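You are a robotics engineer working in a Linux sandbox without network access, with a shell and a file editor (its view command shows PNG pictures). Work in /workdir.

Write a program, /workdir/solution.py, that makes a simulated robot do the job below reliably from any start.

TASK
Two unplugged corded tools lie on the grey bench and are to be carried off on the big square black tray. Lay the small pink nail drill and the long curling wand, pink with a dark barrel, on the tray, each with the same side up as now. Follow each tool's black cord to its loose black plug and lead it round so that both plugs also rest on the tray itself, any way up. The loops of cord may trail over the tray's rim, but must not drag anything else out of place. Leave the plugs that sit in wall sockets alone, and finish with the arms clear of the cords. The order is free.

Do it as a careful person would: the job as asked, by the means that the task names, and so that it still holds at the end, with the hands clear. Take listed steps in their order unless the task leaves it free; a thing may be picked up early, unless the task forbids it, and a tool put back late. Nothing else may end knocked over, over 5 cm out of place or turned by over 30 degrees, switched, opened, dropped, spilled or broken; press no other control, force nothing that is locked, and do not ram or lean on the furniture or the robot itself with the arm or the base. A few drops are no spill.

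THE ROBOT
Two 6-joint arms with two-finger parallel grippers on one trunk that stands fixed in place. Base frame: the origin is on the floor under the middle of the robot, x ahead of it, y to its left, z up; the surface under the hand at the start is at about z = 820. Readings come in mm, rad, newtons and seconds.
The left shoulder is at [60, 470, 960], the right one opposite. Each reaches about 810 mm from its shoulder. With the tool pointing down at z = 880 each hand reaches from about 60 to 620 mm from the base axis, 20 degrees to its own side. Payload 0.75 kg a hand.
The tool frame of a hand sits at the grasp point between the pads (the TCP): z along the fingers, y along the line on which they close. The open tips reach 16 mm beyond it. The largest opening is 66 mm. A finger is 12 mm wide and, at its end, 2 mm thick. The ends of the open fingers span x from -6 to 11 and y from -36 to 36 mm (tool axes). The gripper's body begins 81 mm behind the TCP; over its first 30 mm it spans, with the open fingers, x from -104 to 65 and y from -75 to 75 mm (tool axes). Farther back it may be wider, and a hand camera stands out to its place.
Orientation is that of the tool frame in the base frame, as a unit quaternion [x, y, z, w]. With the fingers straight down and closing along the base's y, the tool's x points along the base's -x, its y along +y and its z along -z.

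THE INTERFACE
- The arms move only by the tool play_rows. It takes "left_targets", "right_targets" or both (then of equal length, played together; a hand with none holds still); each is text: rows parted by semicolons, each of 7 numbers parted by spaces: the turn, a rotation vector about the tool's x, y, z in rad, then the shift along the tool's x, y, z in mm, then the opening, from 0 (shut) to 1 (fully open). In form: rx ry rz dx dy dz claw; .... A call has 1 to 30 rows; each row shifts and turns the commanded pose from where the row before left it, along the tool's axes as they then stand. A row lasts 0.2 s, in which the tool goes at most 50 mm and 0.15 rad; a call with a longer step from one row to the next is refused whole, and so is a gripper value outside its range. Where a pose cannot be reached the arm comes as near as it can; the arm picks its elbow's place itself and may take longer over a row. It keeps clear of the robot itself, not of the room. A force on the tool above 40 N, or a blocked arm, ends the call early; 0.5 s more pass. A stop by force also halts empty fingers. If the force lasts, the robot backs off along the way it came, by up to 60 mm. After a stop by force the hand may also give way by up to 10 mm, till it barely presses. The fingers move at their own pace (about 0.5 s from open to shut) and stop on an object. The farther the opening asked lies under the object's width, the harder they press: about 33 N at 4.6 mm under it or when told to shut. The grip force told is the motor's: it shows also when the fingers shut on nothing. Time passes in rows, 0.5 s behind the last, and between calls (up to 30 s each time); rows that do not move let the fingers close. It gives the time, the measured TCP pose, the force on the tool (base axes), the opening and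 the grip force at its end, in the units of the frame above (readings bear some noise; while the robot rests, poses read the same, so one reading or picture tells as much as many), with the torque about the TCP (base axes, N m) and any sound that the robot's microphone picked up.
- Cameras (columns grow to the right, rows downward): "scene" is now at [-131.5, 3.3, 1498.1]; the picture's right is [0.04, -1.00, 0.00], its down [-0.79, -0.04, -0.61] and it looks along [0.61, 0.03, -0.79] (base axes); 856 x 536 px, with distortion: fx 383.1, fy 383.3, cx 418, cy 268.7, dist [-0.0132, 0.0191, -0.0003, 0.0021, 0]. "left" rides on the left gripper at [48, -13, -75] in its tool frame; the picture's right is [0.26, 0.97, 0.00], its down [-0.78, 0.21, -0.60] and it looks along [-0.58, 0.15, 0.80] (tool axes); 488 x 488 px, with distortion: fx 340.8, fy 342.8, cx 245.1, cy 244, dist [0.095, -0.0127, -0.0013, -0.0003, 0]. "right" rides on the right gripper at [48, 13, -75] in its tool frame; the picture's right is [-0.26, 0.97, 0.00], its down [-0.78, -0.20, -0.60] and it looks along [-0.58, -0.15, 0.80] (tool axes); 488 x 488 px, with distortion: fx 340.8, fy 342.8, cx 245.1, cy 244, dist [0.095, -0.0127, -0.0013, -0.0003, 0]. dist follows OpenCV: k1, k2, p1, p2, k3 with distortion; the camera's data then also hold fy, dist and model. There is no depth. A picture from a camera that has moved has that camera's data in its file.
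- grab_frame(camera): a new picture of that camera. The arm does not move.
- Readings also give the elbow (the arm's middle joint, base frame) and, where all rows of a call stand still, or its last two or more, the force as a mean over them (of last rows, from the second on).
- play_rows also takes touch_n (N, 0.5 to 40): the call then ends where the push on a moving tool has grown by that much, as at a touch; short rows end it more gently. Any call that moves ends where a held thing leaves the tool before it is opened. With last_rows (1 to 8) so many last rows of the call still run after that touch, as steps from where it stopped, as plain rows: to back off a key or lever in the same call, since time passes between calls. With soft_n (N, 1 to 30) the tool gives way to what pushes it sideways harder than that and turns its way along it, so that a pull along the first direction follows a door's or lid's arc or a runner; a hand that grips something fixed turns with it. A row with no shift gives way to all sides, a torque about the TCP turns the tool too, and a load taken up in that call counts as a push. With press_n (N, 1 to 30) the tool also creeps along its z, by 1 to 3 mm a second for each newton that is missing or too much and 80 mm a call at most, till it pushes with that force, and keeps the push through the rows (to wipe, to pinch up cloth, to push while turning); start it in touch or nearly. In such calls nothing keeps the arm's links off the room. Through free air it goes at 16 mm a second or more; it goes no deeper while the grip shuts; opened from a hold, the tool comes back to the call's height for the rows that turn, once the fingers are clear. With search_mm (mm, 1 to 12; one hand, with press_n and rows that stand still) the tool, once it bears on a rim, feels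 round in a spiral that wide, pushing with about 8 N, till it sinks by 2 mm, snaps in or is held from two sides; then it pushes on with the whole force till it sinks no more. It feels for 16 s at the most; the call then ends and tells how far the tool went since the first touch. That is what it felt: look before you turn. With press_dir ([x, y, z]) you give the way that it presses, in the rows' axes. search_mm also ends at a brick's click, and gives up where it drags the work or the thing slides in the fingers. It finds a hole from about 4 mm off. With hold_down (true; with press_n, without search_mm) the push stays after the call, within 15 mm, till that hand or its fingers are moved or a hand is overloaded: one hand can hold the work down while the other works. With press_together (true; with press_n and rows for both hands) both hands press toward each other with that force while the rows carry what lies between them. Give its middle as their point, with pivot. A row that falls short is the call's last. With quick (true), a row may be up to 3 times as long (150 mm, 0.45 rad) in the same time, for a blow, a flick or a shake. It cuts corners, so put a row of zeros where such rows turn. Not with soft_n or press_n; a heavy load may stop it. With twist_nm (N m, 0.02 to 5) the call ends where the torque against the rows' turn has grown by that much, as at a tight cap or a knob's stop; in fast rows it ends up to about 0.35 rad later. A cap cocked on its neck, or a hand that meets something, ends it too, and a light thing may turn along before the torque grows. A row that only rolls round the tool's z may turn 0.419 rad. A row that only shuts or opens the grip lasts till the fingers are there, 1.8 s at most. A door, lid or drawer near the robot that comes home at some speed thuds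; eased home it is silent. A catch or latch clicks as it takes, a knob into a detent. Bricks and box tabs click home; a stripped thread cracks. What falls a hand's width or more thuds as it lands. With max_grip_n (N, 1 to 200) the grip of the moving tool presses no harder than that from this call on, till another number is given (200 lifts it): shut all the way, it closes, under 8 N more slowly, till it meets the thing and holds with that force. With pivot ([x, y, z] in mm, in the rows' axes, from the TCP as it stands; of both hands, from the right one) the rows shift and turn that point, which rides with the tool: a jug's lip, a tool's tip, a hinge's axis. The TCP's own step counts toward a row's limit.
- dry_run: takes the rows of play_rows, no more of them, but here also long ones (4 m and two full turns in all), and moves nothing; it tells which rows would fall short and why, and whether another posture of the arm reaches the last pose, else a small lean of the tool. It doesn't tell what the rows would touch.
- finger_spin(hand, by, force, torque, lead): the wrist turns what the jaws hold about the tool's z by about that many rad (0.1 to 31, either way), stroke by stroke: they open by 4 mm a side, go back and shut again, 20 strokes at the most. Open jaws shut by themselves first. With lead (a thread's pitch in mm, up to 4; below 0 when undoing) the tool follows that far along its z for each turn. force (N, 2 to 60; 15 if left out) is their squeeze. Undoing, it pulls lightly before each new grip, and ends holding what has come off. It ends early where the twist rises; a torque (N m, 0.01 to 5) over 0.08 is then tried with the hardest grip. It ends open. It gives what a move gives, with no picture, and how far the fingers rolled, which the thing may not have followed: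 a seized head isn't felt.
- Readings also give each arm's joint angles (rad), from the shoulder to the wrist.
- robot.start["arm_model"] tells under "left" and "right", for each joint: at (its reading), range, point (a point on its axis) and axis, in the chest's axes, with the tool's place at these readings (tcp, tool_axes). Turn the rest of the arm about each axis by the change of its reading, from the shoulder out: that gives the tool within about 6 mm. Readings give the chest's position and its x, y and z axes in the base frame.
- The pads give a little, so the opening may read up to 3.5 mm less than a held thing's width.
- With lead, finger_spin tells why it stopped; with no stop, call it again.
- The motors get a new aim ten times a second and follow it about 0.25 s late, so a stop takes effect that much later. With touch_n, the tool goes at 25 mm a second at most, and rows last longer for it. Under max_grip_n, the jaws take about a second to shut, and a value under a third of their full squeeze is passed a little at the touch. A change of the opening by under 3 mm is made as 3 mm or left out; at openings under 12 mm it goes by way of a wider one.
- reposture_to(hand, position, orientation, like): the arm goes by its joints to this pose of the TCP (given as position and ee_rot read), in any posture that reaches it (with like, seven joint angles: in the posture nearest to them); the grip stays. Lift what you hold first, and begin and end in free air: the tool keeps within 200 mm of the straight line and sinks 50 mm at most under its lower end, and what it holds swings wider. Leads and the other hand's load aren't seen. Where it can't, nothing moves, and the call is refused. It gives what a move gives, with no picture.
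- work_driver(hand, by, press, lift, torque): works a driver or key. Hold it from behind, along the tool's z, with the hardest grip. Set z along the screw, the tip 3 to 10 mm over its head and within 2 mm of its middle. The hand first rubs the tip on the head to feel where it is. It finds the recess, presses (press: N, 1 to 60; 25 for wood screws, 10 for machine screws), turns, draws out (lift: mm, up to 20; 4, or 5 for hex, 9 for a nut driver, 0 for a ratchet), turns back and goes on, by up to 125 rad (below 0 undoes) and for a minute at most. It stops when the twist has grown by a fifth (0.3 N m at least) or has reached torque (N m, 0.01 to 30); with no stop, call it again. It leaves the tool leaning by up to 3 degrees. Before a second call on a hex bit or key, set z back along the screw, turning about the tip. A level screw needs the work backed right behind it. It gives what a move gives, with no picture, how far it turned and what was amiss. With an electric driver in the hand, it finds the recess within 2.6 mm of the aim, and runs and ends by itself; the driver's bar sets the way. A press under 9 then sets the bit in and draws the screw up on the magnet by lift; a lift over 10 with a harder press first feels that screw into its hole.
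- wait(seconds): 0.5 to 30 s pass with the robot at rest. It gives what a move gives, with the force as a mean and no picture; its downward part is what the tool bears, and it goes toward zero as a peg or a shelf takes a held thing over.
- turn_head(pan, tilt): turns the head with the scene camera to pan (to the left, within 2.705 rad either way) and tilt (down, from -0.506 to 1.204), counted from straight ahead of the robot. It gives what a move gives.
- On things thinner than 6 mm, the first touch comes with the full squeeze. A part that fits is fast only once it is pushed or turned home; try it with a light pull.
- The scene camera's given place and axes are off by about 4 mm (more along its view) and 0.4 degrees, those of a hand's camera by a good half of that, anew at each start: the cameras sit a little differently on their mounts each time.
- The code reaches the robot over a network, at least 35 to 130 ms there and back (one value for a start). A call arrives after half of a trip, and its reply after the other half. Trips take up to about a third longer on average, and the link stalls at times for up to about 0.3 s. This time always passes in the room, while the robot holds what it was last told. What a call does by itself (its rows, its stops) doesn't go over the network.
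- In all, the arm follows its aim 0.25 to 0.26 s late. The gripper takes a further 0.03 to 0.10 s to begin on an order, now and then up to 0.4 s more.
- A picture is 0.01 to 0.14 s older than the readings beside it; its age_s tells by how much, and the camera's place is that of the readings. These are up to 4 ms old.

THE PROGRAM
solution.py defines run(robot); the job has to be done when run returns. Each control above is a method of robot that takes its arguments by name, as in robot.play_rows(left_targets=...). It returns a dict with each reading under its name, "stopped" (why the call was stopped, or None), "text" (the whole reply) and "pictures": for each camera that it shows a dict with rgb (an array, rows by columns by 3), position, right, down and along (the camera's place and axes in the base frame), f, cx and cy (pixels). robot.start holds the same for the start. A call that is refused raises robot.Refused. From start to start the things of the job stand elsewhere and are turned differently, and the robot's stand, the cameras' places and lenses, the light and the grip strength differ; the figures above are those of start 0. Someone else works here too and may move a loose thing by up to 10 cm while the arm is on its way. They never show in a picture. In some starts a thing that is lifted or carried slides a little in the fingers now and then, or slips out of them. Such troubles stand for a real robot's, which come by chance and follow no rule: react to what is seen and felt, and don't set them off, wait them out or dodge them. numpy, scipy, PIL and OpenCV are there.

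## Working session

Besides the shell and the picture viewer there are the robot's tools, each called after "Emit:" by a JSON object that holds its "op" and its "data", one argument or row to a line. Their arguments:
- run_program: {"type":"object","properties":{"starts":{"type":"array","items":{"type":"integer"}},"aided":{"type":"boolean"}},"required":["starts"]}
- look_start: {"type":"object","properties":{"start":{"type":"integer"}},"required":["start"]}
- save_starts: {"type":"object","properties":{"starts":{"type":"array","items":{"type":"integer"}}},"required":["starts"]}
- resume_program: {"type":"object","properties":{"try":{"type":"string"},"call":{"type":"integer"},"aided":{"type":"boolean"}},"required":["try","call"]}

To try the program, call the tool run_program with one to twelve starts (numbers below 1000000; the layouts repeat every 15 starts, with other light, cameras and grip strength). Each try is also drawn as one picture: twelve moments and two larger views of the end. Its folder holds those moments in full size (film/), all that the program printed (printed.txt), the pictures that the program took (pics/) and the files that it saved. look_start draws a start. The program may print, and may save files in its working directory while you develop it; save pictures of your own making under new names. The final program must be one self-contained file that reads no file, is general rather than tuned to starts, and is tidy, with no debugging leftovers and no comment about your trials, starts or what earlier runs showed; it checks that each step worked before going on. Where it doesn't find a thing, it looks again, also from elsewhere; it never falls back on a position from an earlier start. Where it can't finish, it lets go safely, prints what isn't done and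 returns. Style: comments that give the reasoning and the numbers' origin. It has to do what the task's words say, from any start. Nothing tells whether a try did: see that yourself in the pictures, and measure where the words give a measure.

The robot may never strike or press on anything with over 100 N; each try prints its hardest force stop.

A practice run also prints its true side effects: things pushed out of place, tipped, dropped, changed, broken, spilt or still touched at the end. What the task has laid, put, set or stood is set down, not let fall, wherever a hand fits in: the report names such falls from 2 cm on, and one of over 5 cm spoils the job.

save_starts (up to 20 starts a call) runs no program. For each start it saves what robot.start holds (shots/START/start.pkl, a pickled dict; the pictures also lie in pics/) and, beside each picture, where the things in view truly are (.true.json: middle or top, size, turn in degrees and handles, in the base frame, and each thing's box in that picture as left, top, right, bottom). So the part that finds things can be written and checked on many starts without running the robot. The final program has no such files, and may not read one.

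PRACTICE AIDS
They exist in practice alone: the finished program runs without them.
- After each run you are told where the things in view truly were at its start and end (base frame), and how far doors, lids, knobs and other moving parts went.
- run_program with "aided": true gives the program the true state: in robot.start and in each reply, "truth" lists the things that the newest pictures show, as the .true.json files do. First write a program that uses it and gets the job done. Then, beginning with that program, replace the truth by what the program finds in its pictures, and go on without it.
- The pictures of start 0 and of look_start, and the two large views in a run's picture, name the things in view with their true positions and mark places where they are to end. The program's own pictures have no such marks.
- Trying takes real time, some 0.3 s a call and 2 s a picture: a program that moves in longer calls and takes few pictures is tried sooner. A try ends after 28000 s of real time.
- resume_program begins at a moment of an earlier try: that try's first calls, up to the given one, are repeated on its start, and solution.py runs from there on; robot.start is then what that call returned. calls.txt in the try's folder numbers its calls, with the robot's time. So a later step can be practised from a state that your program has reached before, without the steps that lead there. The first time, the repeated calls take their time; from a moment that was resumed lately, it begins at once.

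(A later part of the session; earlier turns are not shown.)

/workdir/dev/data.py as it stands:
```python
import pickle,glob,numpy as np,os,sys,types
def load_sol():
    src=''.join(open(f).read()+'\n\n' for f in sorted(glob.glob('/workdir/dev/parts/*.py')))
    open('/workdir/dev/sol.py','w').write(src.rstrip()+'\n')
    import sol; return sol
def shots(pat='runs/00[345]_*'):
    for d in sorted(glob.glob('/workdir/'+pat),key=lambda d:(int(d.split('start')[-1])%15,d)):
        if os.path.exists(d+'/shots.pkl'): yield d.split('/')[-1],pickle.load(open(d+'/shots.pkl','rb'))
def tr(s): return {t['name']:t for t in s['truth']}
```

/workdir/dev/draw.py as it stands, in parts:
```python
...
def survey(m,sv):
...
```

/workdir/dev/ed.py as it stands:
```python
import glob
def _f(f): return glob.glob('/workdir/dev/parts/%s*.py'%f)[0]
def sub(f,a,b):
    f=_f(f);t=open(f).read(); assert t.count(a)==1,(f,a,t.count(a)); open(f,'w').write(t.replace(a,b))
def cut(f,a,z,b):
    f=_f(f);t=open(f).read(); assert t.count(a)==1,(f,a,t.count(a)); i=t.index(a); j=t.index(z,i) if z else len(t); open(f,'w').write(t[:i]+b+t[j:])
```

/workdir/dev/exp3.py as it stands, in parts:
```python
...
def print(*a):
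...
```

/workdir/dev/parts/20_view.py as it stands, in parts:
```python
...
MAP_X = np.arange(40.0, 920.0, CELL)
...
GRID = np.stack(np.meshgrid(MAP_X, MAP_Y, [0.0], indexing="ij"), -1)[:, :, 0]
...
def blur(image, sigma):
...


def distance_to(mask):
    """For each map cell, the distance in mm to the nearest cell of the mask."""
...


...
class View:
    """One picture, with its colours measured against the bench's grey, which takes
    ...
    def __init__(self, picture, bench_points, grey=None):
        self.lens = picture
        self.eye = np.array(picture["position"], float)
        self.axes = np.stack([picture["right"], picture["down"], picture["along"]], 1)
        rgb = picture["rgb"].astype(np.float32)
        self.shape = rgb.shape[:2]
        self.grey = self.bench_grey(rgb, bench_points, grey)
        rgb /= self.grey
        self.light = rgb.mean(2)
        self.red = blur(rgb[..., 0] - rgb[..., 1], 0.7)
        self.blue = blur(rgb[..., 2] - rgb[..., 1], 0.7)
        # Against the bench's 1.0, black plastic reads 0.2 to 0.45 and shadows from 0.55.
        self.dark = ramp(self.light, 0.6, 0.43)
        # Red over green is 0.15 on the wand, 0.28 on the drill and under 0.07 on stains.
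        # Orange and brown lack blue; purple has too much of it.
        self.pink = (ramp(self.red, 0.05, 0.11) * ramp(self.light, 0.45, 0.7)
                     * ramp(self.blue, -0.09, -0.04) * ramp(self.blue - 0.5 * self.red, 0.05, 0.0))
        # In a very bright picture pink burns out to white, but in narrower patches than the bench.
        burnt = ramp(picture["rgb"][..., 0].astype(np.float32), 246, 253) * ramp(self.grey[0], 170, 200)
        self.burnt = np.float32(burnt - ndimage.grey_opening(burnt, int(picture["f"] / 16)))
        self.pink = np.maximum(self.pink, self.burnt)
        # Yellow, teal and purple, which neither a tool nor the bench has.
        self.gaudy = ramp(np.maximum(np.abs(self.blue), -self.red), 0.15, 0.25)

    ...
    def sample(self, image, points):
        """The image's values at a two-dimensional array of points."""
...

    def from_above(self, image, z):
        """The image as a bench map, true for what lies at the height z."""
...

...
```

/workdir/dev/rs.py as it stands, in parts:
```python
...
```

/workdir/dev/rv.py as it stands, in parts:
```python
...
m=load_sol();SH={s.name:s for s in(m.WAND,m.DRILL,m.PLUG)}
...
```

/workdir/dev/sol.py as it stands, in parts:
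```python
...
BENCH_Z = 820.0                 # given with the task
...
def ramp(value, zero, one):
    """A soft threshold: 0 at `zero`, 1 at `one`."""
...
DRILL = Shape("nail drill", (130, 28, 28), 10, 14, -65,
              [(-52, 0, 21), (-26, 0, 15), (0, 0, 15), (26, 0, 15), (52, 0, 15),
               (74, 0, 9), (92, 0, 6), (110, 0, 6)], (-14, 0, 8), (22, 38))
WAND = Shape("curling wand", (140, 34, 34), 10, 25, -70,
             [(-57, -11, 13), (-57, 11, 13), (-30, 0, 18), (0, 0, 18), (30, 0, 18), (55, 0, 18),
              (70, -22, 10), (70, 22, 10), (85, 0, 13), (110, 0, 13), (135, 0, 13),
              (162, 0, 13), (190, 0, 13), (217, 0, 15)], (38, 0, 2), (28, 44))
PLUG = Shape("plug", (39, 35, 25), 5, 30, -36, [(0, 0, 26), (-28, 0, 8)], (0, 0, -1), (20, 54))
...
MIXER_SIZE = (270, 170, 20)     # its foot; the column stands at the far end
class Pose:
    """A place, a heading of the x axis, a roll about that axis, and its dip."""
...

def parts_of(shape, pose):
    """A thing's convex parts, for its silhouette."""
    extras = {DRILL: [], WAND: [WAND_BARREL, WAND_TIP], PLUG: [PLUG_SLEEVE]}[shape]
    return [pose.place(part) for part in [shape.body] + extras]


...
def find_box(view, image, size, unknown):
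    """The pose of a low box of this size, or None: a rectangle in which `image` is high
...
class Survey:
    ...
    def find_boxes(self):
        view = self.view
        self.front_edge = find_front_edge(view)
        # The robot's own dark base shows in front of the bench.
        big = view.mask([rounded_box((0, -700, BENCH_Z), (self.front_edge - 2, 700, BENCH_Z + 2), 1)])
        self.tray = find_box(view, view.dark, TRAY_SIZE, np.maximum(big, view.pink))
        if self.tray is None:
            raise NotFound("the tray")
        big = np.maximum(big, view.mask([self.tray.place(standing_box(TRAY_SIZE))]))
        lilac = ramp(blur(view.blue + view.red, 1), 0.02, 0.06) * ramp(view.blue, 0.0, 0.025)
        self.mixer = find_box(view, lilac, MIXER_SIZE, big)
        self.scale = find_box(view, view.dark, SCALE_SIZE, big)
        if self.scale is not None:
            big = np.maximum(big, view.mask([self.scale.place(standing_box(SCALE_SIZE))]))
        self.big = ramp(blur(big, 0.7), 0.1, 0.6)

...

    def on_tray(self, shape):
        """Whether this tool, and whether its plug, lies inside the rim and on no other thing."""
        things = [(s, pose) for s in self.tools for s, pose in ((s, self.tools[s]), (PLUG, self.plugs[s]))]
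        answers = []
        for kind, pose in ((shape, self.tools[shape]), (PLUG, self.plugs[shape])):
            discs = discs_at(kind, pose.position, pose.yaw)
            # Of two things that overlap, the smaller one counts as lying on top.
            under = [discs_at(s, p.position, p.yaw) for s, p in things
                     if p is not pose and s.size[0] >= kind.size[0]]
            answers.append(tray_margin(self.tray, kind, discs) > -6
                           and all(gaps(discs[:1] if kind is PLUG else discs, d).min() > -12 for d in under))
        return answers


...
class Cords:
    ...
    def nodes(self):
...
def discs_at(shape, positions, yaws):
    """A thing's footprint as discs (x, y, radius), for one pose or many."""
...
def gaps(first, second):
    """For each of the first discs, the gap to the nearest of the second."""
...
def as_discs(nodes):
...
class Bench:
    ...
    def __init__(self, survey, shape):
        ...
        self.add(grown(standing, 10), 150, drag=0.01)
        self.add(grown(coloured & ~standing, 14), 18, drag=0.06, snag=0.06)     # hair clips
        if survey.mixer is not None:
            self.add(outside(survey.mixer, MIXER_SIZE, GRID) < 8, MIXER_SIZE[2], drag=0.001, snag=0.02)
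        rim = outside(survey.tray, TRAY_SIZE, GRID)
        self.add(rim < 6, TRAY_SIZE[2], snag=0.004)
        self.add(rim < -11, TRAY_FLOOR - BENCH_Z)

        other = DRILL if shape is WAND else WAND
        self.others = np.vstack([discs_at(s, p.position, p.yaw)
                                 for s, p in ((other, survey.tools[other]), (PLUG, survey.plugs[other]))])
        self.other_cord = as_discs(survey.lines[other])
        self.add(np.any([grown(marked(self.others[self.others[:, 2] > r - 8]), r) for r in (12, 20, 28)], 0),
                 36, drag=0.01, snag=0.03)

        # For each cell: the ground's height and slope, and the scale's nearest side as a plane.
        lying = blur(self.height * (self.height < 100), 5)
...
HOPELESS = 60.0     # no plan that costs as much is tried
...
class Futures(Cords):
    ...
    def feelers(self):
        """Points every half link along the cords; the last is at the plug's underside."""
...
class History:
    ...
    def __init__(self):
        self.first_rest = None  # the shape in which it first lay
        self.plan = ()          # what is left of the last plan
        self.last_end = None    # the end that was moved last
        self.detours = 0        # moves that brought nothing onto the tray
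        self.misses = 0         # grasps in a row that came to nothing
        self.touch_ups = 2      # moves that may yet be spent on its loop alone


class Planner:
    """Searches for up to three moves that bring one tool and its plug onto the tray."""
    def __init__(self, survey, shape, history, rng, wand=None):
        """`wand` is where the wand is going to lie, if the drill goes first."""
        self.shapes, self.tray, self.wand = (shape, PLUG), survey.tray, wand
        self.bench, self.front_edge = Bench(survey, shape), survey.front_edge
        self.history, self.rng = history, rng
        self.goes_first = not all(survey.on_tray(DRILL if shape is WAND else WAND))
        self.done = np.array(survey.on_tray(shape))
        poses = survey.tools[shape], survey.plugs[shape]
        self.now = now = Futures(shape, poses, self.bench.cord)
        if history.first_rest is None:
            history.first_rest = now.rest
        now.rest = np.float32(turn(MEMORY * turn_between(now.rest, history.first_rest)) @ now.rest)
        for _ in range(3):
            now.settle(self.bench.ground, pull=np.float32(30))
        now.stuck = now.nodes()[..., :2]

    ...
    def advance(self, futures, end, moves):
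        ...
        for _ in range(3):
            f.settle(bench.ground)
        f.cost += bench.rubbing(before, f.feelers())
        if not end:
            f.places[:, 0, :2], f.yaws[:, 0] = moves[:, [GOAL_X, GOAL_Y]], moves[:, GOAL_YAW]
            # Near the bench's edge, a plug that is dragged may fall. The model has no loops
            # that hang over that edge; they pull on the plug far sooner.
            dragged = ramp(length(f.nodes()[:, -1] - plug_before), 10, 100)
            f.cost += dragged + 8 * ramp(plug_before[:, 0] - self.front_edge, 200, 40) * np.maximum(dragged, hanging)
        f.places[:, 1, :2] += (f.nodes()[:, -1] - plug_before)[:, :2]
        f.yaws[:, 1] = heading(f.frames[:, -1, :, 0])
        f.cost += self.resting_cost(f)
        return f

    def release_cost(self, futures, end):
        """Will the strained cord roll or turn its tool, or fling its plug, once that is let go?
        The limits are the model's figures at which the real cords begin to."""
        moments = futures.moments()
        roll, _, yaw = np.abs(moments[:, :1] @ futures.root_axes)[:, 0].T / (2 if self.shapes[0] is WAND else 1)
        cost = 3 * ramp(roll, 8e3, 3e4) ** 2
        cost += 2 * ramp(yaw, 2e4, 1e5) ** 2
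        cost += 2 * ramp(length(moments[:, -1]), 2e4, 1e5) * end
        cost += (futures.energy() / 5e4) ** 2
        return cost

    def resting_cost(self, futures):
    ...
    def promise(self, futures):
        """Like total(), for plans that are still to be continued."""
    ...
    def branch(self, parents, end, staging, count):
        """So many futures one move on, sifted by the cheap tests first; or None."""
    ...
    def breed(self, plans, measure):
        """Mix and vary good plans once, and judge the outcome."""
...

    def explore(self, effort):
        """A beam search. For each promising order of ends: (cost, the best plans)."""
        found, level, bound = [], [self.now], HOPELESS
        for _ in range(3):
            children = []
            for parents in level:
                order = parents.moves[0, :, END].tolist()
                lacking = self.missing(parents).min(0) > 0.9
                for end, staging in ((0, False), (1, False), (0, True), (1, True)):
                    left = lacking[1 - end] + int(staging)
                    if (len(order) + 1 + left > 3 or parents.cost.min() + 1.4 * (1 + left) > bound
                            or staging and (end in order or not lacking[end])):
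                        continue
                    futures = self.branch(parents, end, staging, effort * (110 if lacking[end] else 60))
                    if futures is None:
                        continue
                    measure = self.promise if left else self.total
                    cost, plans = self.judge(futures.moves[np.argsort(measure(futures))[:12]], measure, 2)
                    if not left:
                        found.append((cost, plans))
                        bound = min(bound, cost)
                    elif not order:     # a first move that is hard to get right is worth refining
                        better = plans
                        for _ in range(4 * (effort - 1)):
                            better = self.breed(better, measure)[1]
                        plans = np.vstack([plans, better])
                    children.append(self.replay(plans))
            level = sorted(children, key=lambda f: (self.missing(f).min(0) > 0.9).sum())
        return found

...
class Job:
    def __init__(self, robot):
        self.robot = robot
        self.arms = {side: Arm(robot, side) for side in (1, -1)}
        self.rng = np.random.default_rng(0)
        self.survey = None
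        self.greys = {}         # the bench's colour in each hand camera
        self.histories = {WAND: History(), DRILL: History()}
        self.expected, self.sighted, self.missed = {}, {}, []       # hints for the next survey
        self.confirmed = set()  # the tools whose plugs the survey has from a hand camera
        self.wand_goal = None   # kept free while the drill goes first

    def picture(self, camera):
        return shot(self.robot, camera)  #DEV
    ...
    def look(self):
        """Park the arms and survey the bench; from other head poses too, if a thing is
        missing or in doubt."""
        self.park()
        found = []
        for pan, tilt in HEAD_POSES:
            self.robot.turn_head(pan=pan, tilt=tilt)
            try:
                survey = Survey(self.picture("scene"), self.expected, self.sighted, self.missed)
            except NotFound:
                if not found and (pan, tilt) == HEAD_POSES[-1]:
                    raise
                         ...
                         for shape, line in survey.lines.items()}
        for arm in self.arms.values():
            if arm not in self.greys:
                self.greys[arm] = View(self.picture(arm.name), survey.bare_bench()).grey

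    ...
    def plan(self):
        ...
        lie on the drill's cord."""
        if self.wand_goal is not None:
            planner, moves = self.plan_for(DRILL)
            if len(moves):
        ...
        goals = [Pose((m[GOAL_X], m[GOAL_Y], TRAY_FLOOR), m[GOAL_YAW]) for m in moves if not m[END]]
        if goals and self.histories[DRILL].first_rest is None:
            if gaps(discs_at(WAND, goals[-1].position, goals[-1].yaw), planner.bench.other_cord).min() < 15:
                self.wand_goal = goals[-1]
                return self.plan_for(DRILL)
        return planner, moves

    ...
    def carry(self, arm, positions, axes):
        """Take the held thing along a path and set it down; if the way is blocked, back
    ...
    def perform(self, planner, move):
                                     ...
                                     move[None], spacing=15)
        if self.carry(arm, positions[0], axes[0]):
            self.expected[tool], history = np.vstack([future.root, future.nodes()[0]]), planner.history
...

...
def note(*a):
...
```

View /workdir/view/b.png

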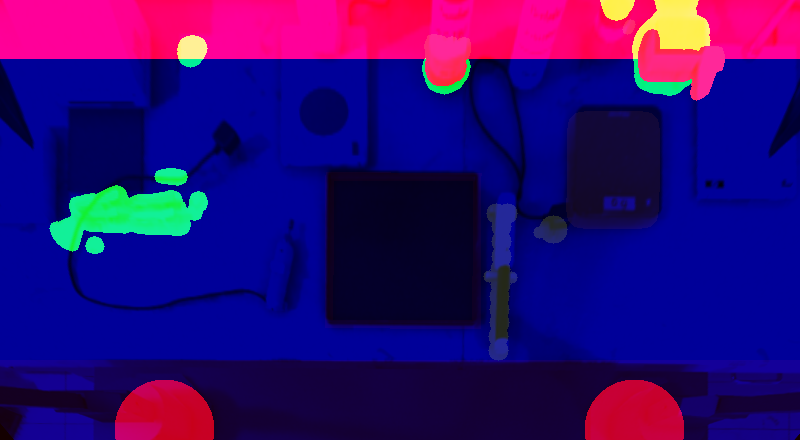

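```bash
cd /workdir/dev && cat > e2.py <<'E'
from ed import *
sub('20','''        self.burnt = np.float32(burnt - ndimage.grey_opening(burnt, int(picture["f"] / 16)))
        self.pink = np.maximum(self.pink, self.burnt)
''','''        self.pink = np.maximum(self.pink, burnt - ndimage.grey_opening(burnt, int(picture["f"] / 16)))
''')
sub('50','''        self.scale = find_box(''','''        depth = distance_to(view.from_above(lilac, BENCH_Z + MIXER_SIZE[2]) < 0.5)[MAP_X < 800]
        if self.mixer is None and depth.max() > 30:     # burnt out, all but the disc near its front
            self.mixer = Pose(GRID[np.unravel_index(depth.argmax(), depth.shape)] + (58, 0, BENCH_Z), 0)
        self.scale = find_box(''')
sub('50','''    def on_tray(self, shape):''','''    def crossed(self, shape):
        """Whether this tool's cord runs across the other tool, over it or under it."""
        other = other_tool(shape)
        footprint = discs_at(other, self.tools[other].position, self.tools[other].yaw)
        return gaps(as_discs(self.lines[shape]), footprint).min() < 0

    def on_tray(self, shape):''')
sub('10','''def parts_of(''','''def other_tool(shape):
    return DRILL if shape is WAND else WAND


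def parts_of(''')
sub('70','other = DRILL if shape is WAND else WAND','other = other_tool(shape)')
sub('75','on_tray(DRILL if shape is WAND else WAND)','on_tray(other_tool(shape))')
sub('75','''        self.touch_ups = 2 ''','''        self.pinned = False     # whether the other tool has come to lie on it
        self.touch_ups = 2 ''')
sub('75','''            f.cost += dragged + 8 * ramp(''','''            plug, tool = discs_at(PLUG, f.nodes()[:, -1], f.yaws[:, 1]), discs_at(shape, f.places[:, 0], f.yaws[:, 0])
            f.cost += 6 * dragged ** 0.5 * ramp(gaps(plug, tool).min(1), 60, 0)     # or slide under its tool
            f.cost += dragged + 8 * ramp(''')
sub('75','''        cost += 2 * ramp(yaw, 2e4, 1e5) ** 2
''','''        cost += 2 * ramp(yaw, 2e4, 1e5) ** 2
        # A cord that has to climb over a neighbour within its first 140 mm levers its tool up.
        climbs = ramp(gaps(as_discs(futures.feelers()[:, :4]), self.bench.others), 15, -10)
        cost += (climbs * (4, 3.5, 2.5, 1)).max(1)
''')
sub('75','''    def explore(self, effort):''','''    def step_off(self):
        """The best single move of the tool to some place that is off the other cord."""
        def measure(futures):
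            tool = discs_at(self.shapes[0], futures.places[:, 0], futures.yaws[:, 0])
            return self.promise(futures) + 12 * ramp(gaps(tool, self.bench.other_cord).min(1), 25, 0)

        options = [(HOPELESS, [()])]
        for futures in filter(None, (self.branch(self.now, 0, staging, 150) for staging in (False, True))):
            options.append(self.breed(futures.moves[np.argsort(measure(futures))[:8]], measure))
        return min(options, key=lambda option: option[0])[1][0]

    def explore(self, effort):''')
sub('90','''        if self.wand_goal is not None:
            planner, moves''','''        for shape, history in self.histories.items():
            if history.pinned and history.touch_ups and not all(self.survey.on_tray(shape)):
                history.touch_ups -= 1      # pulling on this cord would tow the other tool and the tray
                planner = Planner(self.survey, other_tool(shape), self.histories[other_tool(shape)], self.rng)
                planner.history.plan = planner.step_off()
                note("PLAN step off", planner.history.plan)  #DEV
                return planner, planner.history.plan
        if self.wand_goal is not None:
            planner, moves''')
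sub('90','''        if goals and self.histories[DRILL].first_rest is None:
            if gaps(discs_at(WAND, goals[-1].position, goals[-1].yaw), planner.bench.other_cord).min() < 15:
                self.wand_goal = goals[-1]
''','''        if goals and not self.order_changed and not all(self.survey.on_tray(DRILL)):
            if gaps(discs_at(WAND, goals[-1].position, goals[-1].yaw), planner.bench.other_cord).min() < 15:
                self.wand_goal, self.order_changed = goals[-1], True
''')
sub('90','''# kept free while the drill goes first
''','''# kept free while the drill goes first
        self.order_changed = False
''')
sub('90','''        for arm in self.arms.values():
            if arm not in self.greys''','''        for shape, history in self.histories.items():
            history.pinned = history.pinned and survey.crossed(shape)
        for arm in self.arms.values():
            if arm not in self.greys''')
sub('90','''        if self.carry(arm, positions[0], axes[0]):''','''        self.histories[other_tool(tool)].pinned |= not end      # until the survey shows it lying clear
        if self.carry(arm, positions[0], axes[0]):''')
sub('75','# moves that may yet be spent on its loop alone','# moves that may yet be spent on its loop or on freeing it')
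E
python e2.py; python t25.py | cut -c150-260; time N=2 WHY=1 python t5.py 7 9 2 6
```

```text
 579.25 -427.25  820.     -0.01    0.      0.  ] 201.0 pairs [(-27.8, [456.0, -300.0], [610.0, 330.0]), (-21.4,
 580.38 -428.    820.     -0.01    0.      0.  ] 201.0 pairs [(-28.2, [456.0, -304.0], [610.0, 328.0]), (-20.2,
0.   -427.25  820.     -0.      0.      0.  ] 201.0 pairs [(-27.3, [458.0, -300.0], [610.0, 332.0]), (-20.3, [3
580.   -426.12  820.     -0.      0.      0.  ] 201.0 pairs [(-25.9, [456.0, -300.0], [610.0, 330.0]), (-20.0, 
6
  5.4 TR63 PR283  [(7.2, [0, 1])] [(5.4, [0, 1])] 112s
     5.4 miss [0. 0.] 1 adva:((0.002 if end else 0.008) * (posi=0.9; 9 fina:4 * ramp(nearest, 75, 0) ** 2 + 3 =0.5; 9 fina:0.5 * trespass.sum(1) + 2.5 * tres=0.5
  6.4 TL65 PL156  [(6.4, [0, 1])] 37s
     6.5 miss [0. 0.] 1 adva:((0.002 if end else 0.008) * (posi=0.5; 1 adva:bench.rubbing(before, after)=1.3; 9 fina:0.5 * trespass.sum(1) + 2.5 * tres=1.2
2
  16.9 TR206 PR106  [(19.2, [0, 1])] [(17.0, [0, 1])] [(16.9, [0, 1])] 183s
     16.9 miss [0. 0.] 0 hand:strain(moves[:, SIDE, None], posit=0.9; 0 hand:((roll / limits[0]) ** 2).sum(1) *=1.4; 0 adva:((0.002 if end else 0.008) * (posi=1.5; 0 adva:bench.nearing(before, after)=0.7; 0 adva:dragged + 8 * ramp(plug_before[:, =8.0; 1 hand:3 * ramp(positions[..., 0] - self.=1.0
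  5.4 PL196 TL79  [(5.4, [1, 0])] 35s
     5.3 miss [0. 0.] 0 adva:((0.002 if end else 0.008) * (posi=0.5; 9 fina:0.5 * trespass.sum(1) + 2.5 * tres=0.6
7
  12.5 PR182 TR68  [(12.5, [1, 0])] [(13.4, [1, 0])] [(13.3, [1, 0])] 191s
     13.4 miss [0. 0.] 0 hand:strain(moves[:, SIDE, None], posit=0.7; 0 adva:((0.002 if end else 0.008) * (posi=0.6; 0 rele:(futures.energy() / 5e4) ** 2=1.0; 1 hand:strain(moves[:, SIDE, None], posit=0.5; 1 hand:((roll / limits[0]) ** 2).sum(1) *=3.7; 1 rele:3 * ramp(roll, 8e3, 3e4) ** 2=2.0; 1 rele:(futures.energy() / 5e4) ** 2=1.2
  5.7 PL243 TL62  [(5.7, [1, 0])] 34s
     5.6 miss [0. 0.] 0 adva:((0.002 if end else 0.008) * (posi=0.7; 1 adva:bench.rubbing(before, after)=1.3
real	6m22.573s
user	9m28.143s
sys	0m29.189s
```

View /workdir/view/a.png

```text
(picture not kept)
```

```bash
cd /workdir/dev && grep -n "lilac" parts/50_survey.py && cat > t26.py <<'E'
from rs import *
for d in('016_start128','016_start129','016_start110'):
    s=next(shots('runs/'+d))[1][0];G=m.GRID;v=m.View(s['pic'],G[(G[...,0]>260)&(G[...,0]<700)&(abs(G[...,1])<540)][::13]+820*m.UP)
    c=np.array(tr(s)['colour mixer paddle']['centre'],float);c[2]=840
    g=np.array([(x,y,0) for x in range(-25,26,5) for y in range(-25,26,5)],float)[None]+c
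    lil=m.ramp(m.blur(v.blue+v.red,1),.02,.06)*m.ramp(v.blue,0,.025);D=m.distance_to(v.from_above(lil,840)<.5)
    print(d,c,[np.percentile(v.sample(i,g),[10,50,90]) for i in(v.red,v.blue,v.light,lil)],D[m.MAP_X<800].max(),G[np.unravel_index(D[m.MAP_X<800].argmax(),D[m.MAP_X<800].shape)])
E
python t26.py
```

```text
45:        lilac = ramp(blur(view.blue + view.red, 1), 0.02, 0.06) * ramp(view.blue, 0.0, 0.025)
46:        self.mixer = find_box(view, lilac, MIXER_SIZE, big)
47:        depth = distance_to(view.from_above(lilac, BENCH_Z + MIXER_SIZE[2]) < 0.5)[MAP_X < 800]Traceback (most recent call last):
  File "/workdir/dev/t26.py", line 4, in <module>
    c=np.array(tr(s)['colour mixer paddle']['centre'],float);c[2]=840
               ~~~~~^^^^^^^^^^^^^^^^^^^^^^^
KeyError: 'colour mixer paddle'
```

```bash
cd /workdir/dev && sed -i "s/c=np.array(tr(s)\['colour mixer paddle'\]\['centre'\],float);c\[2\]=840/c=np.array({'128':(662,155,840),'129':(662,105,840),'110':(712,155,840)}[d[-3:]],float)/" t26.py && python t26.py
```

```text
016_start128 [662. 155. 840.] [array([0.02, 0.03, 0.03]), array([0.05, 0.06, 0.06]), array([0.61, 0.62, 0.63]), array([1., 1., 1.])] 47.544193 [674. 146.   0.]
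016_start129 [662. 105. 840.] [array([0.03, 0.04, 0.04]), array([0.05, 0.06, 0.06]), array([0.59, 0.6 , 0.64]), array([1., 1., 1.])] 84.0 [662. 100.   0.]
016_start110 [712. 155. 840.] [array([0.03, 0.04, 0.04]), array([0.06, 0.06, 0.07]), array([0.61, 0.63, 0.65]), array([1., 1., 1.])] 84.0 [698. 156.   0.]
```

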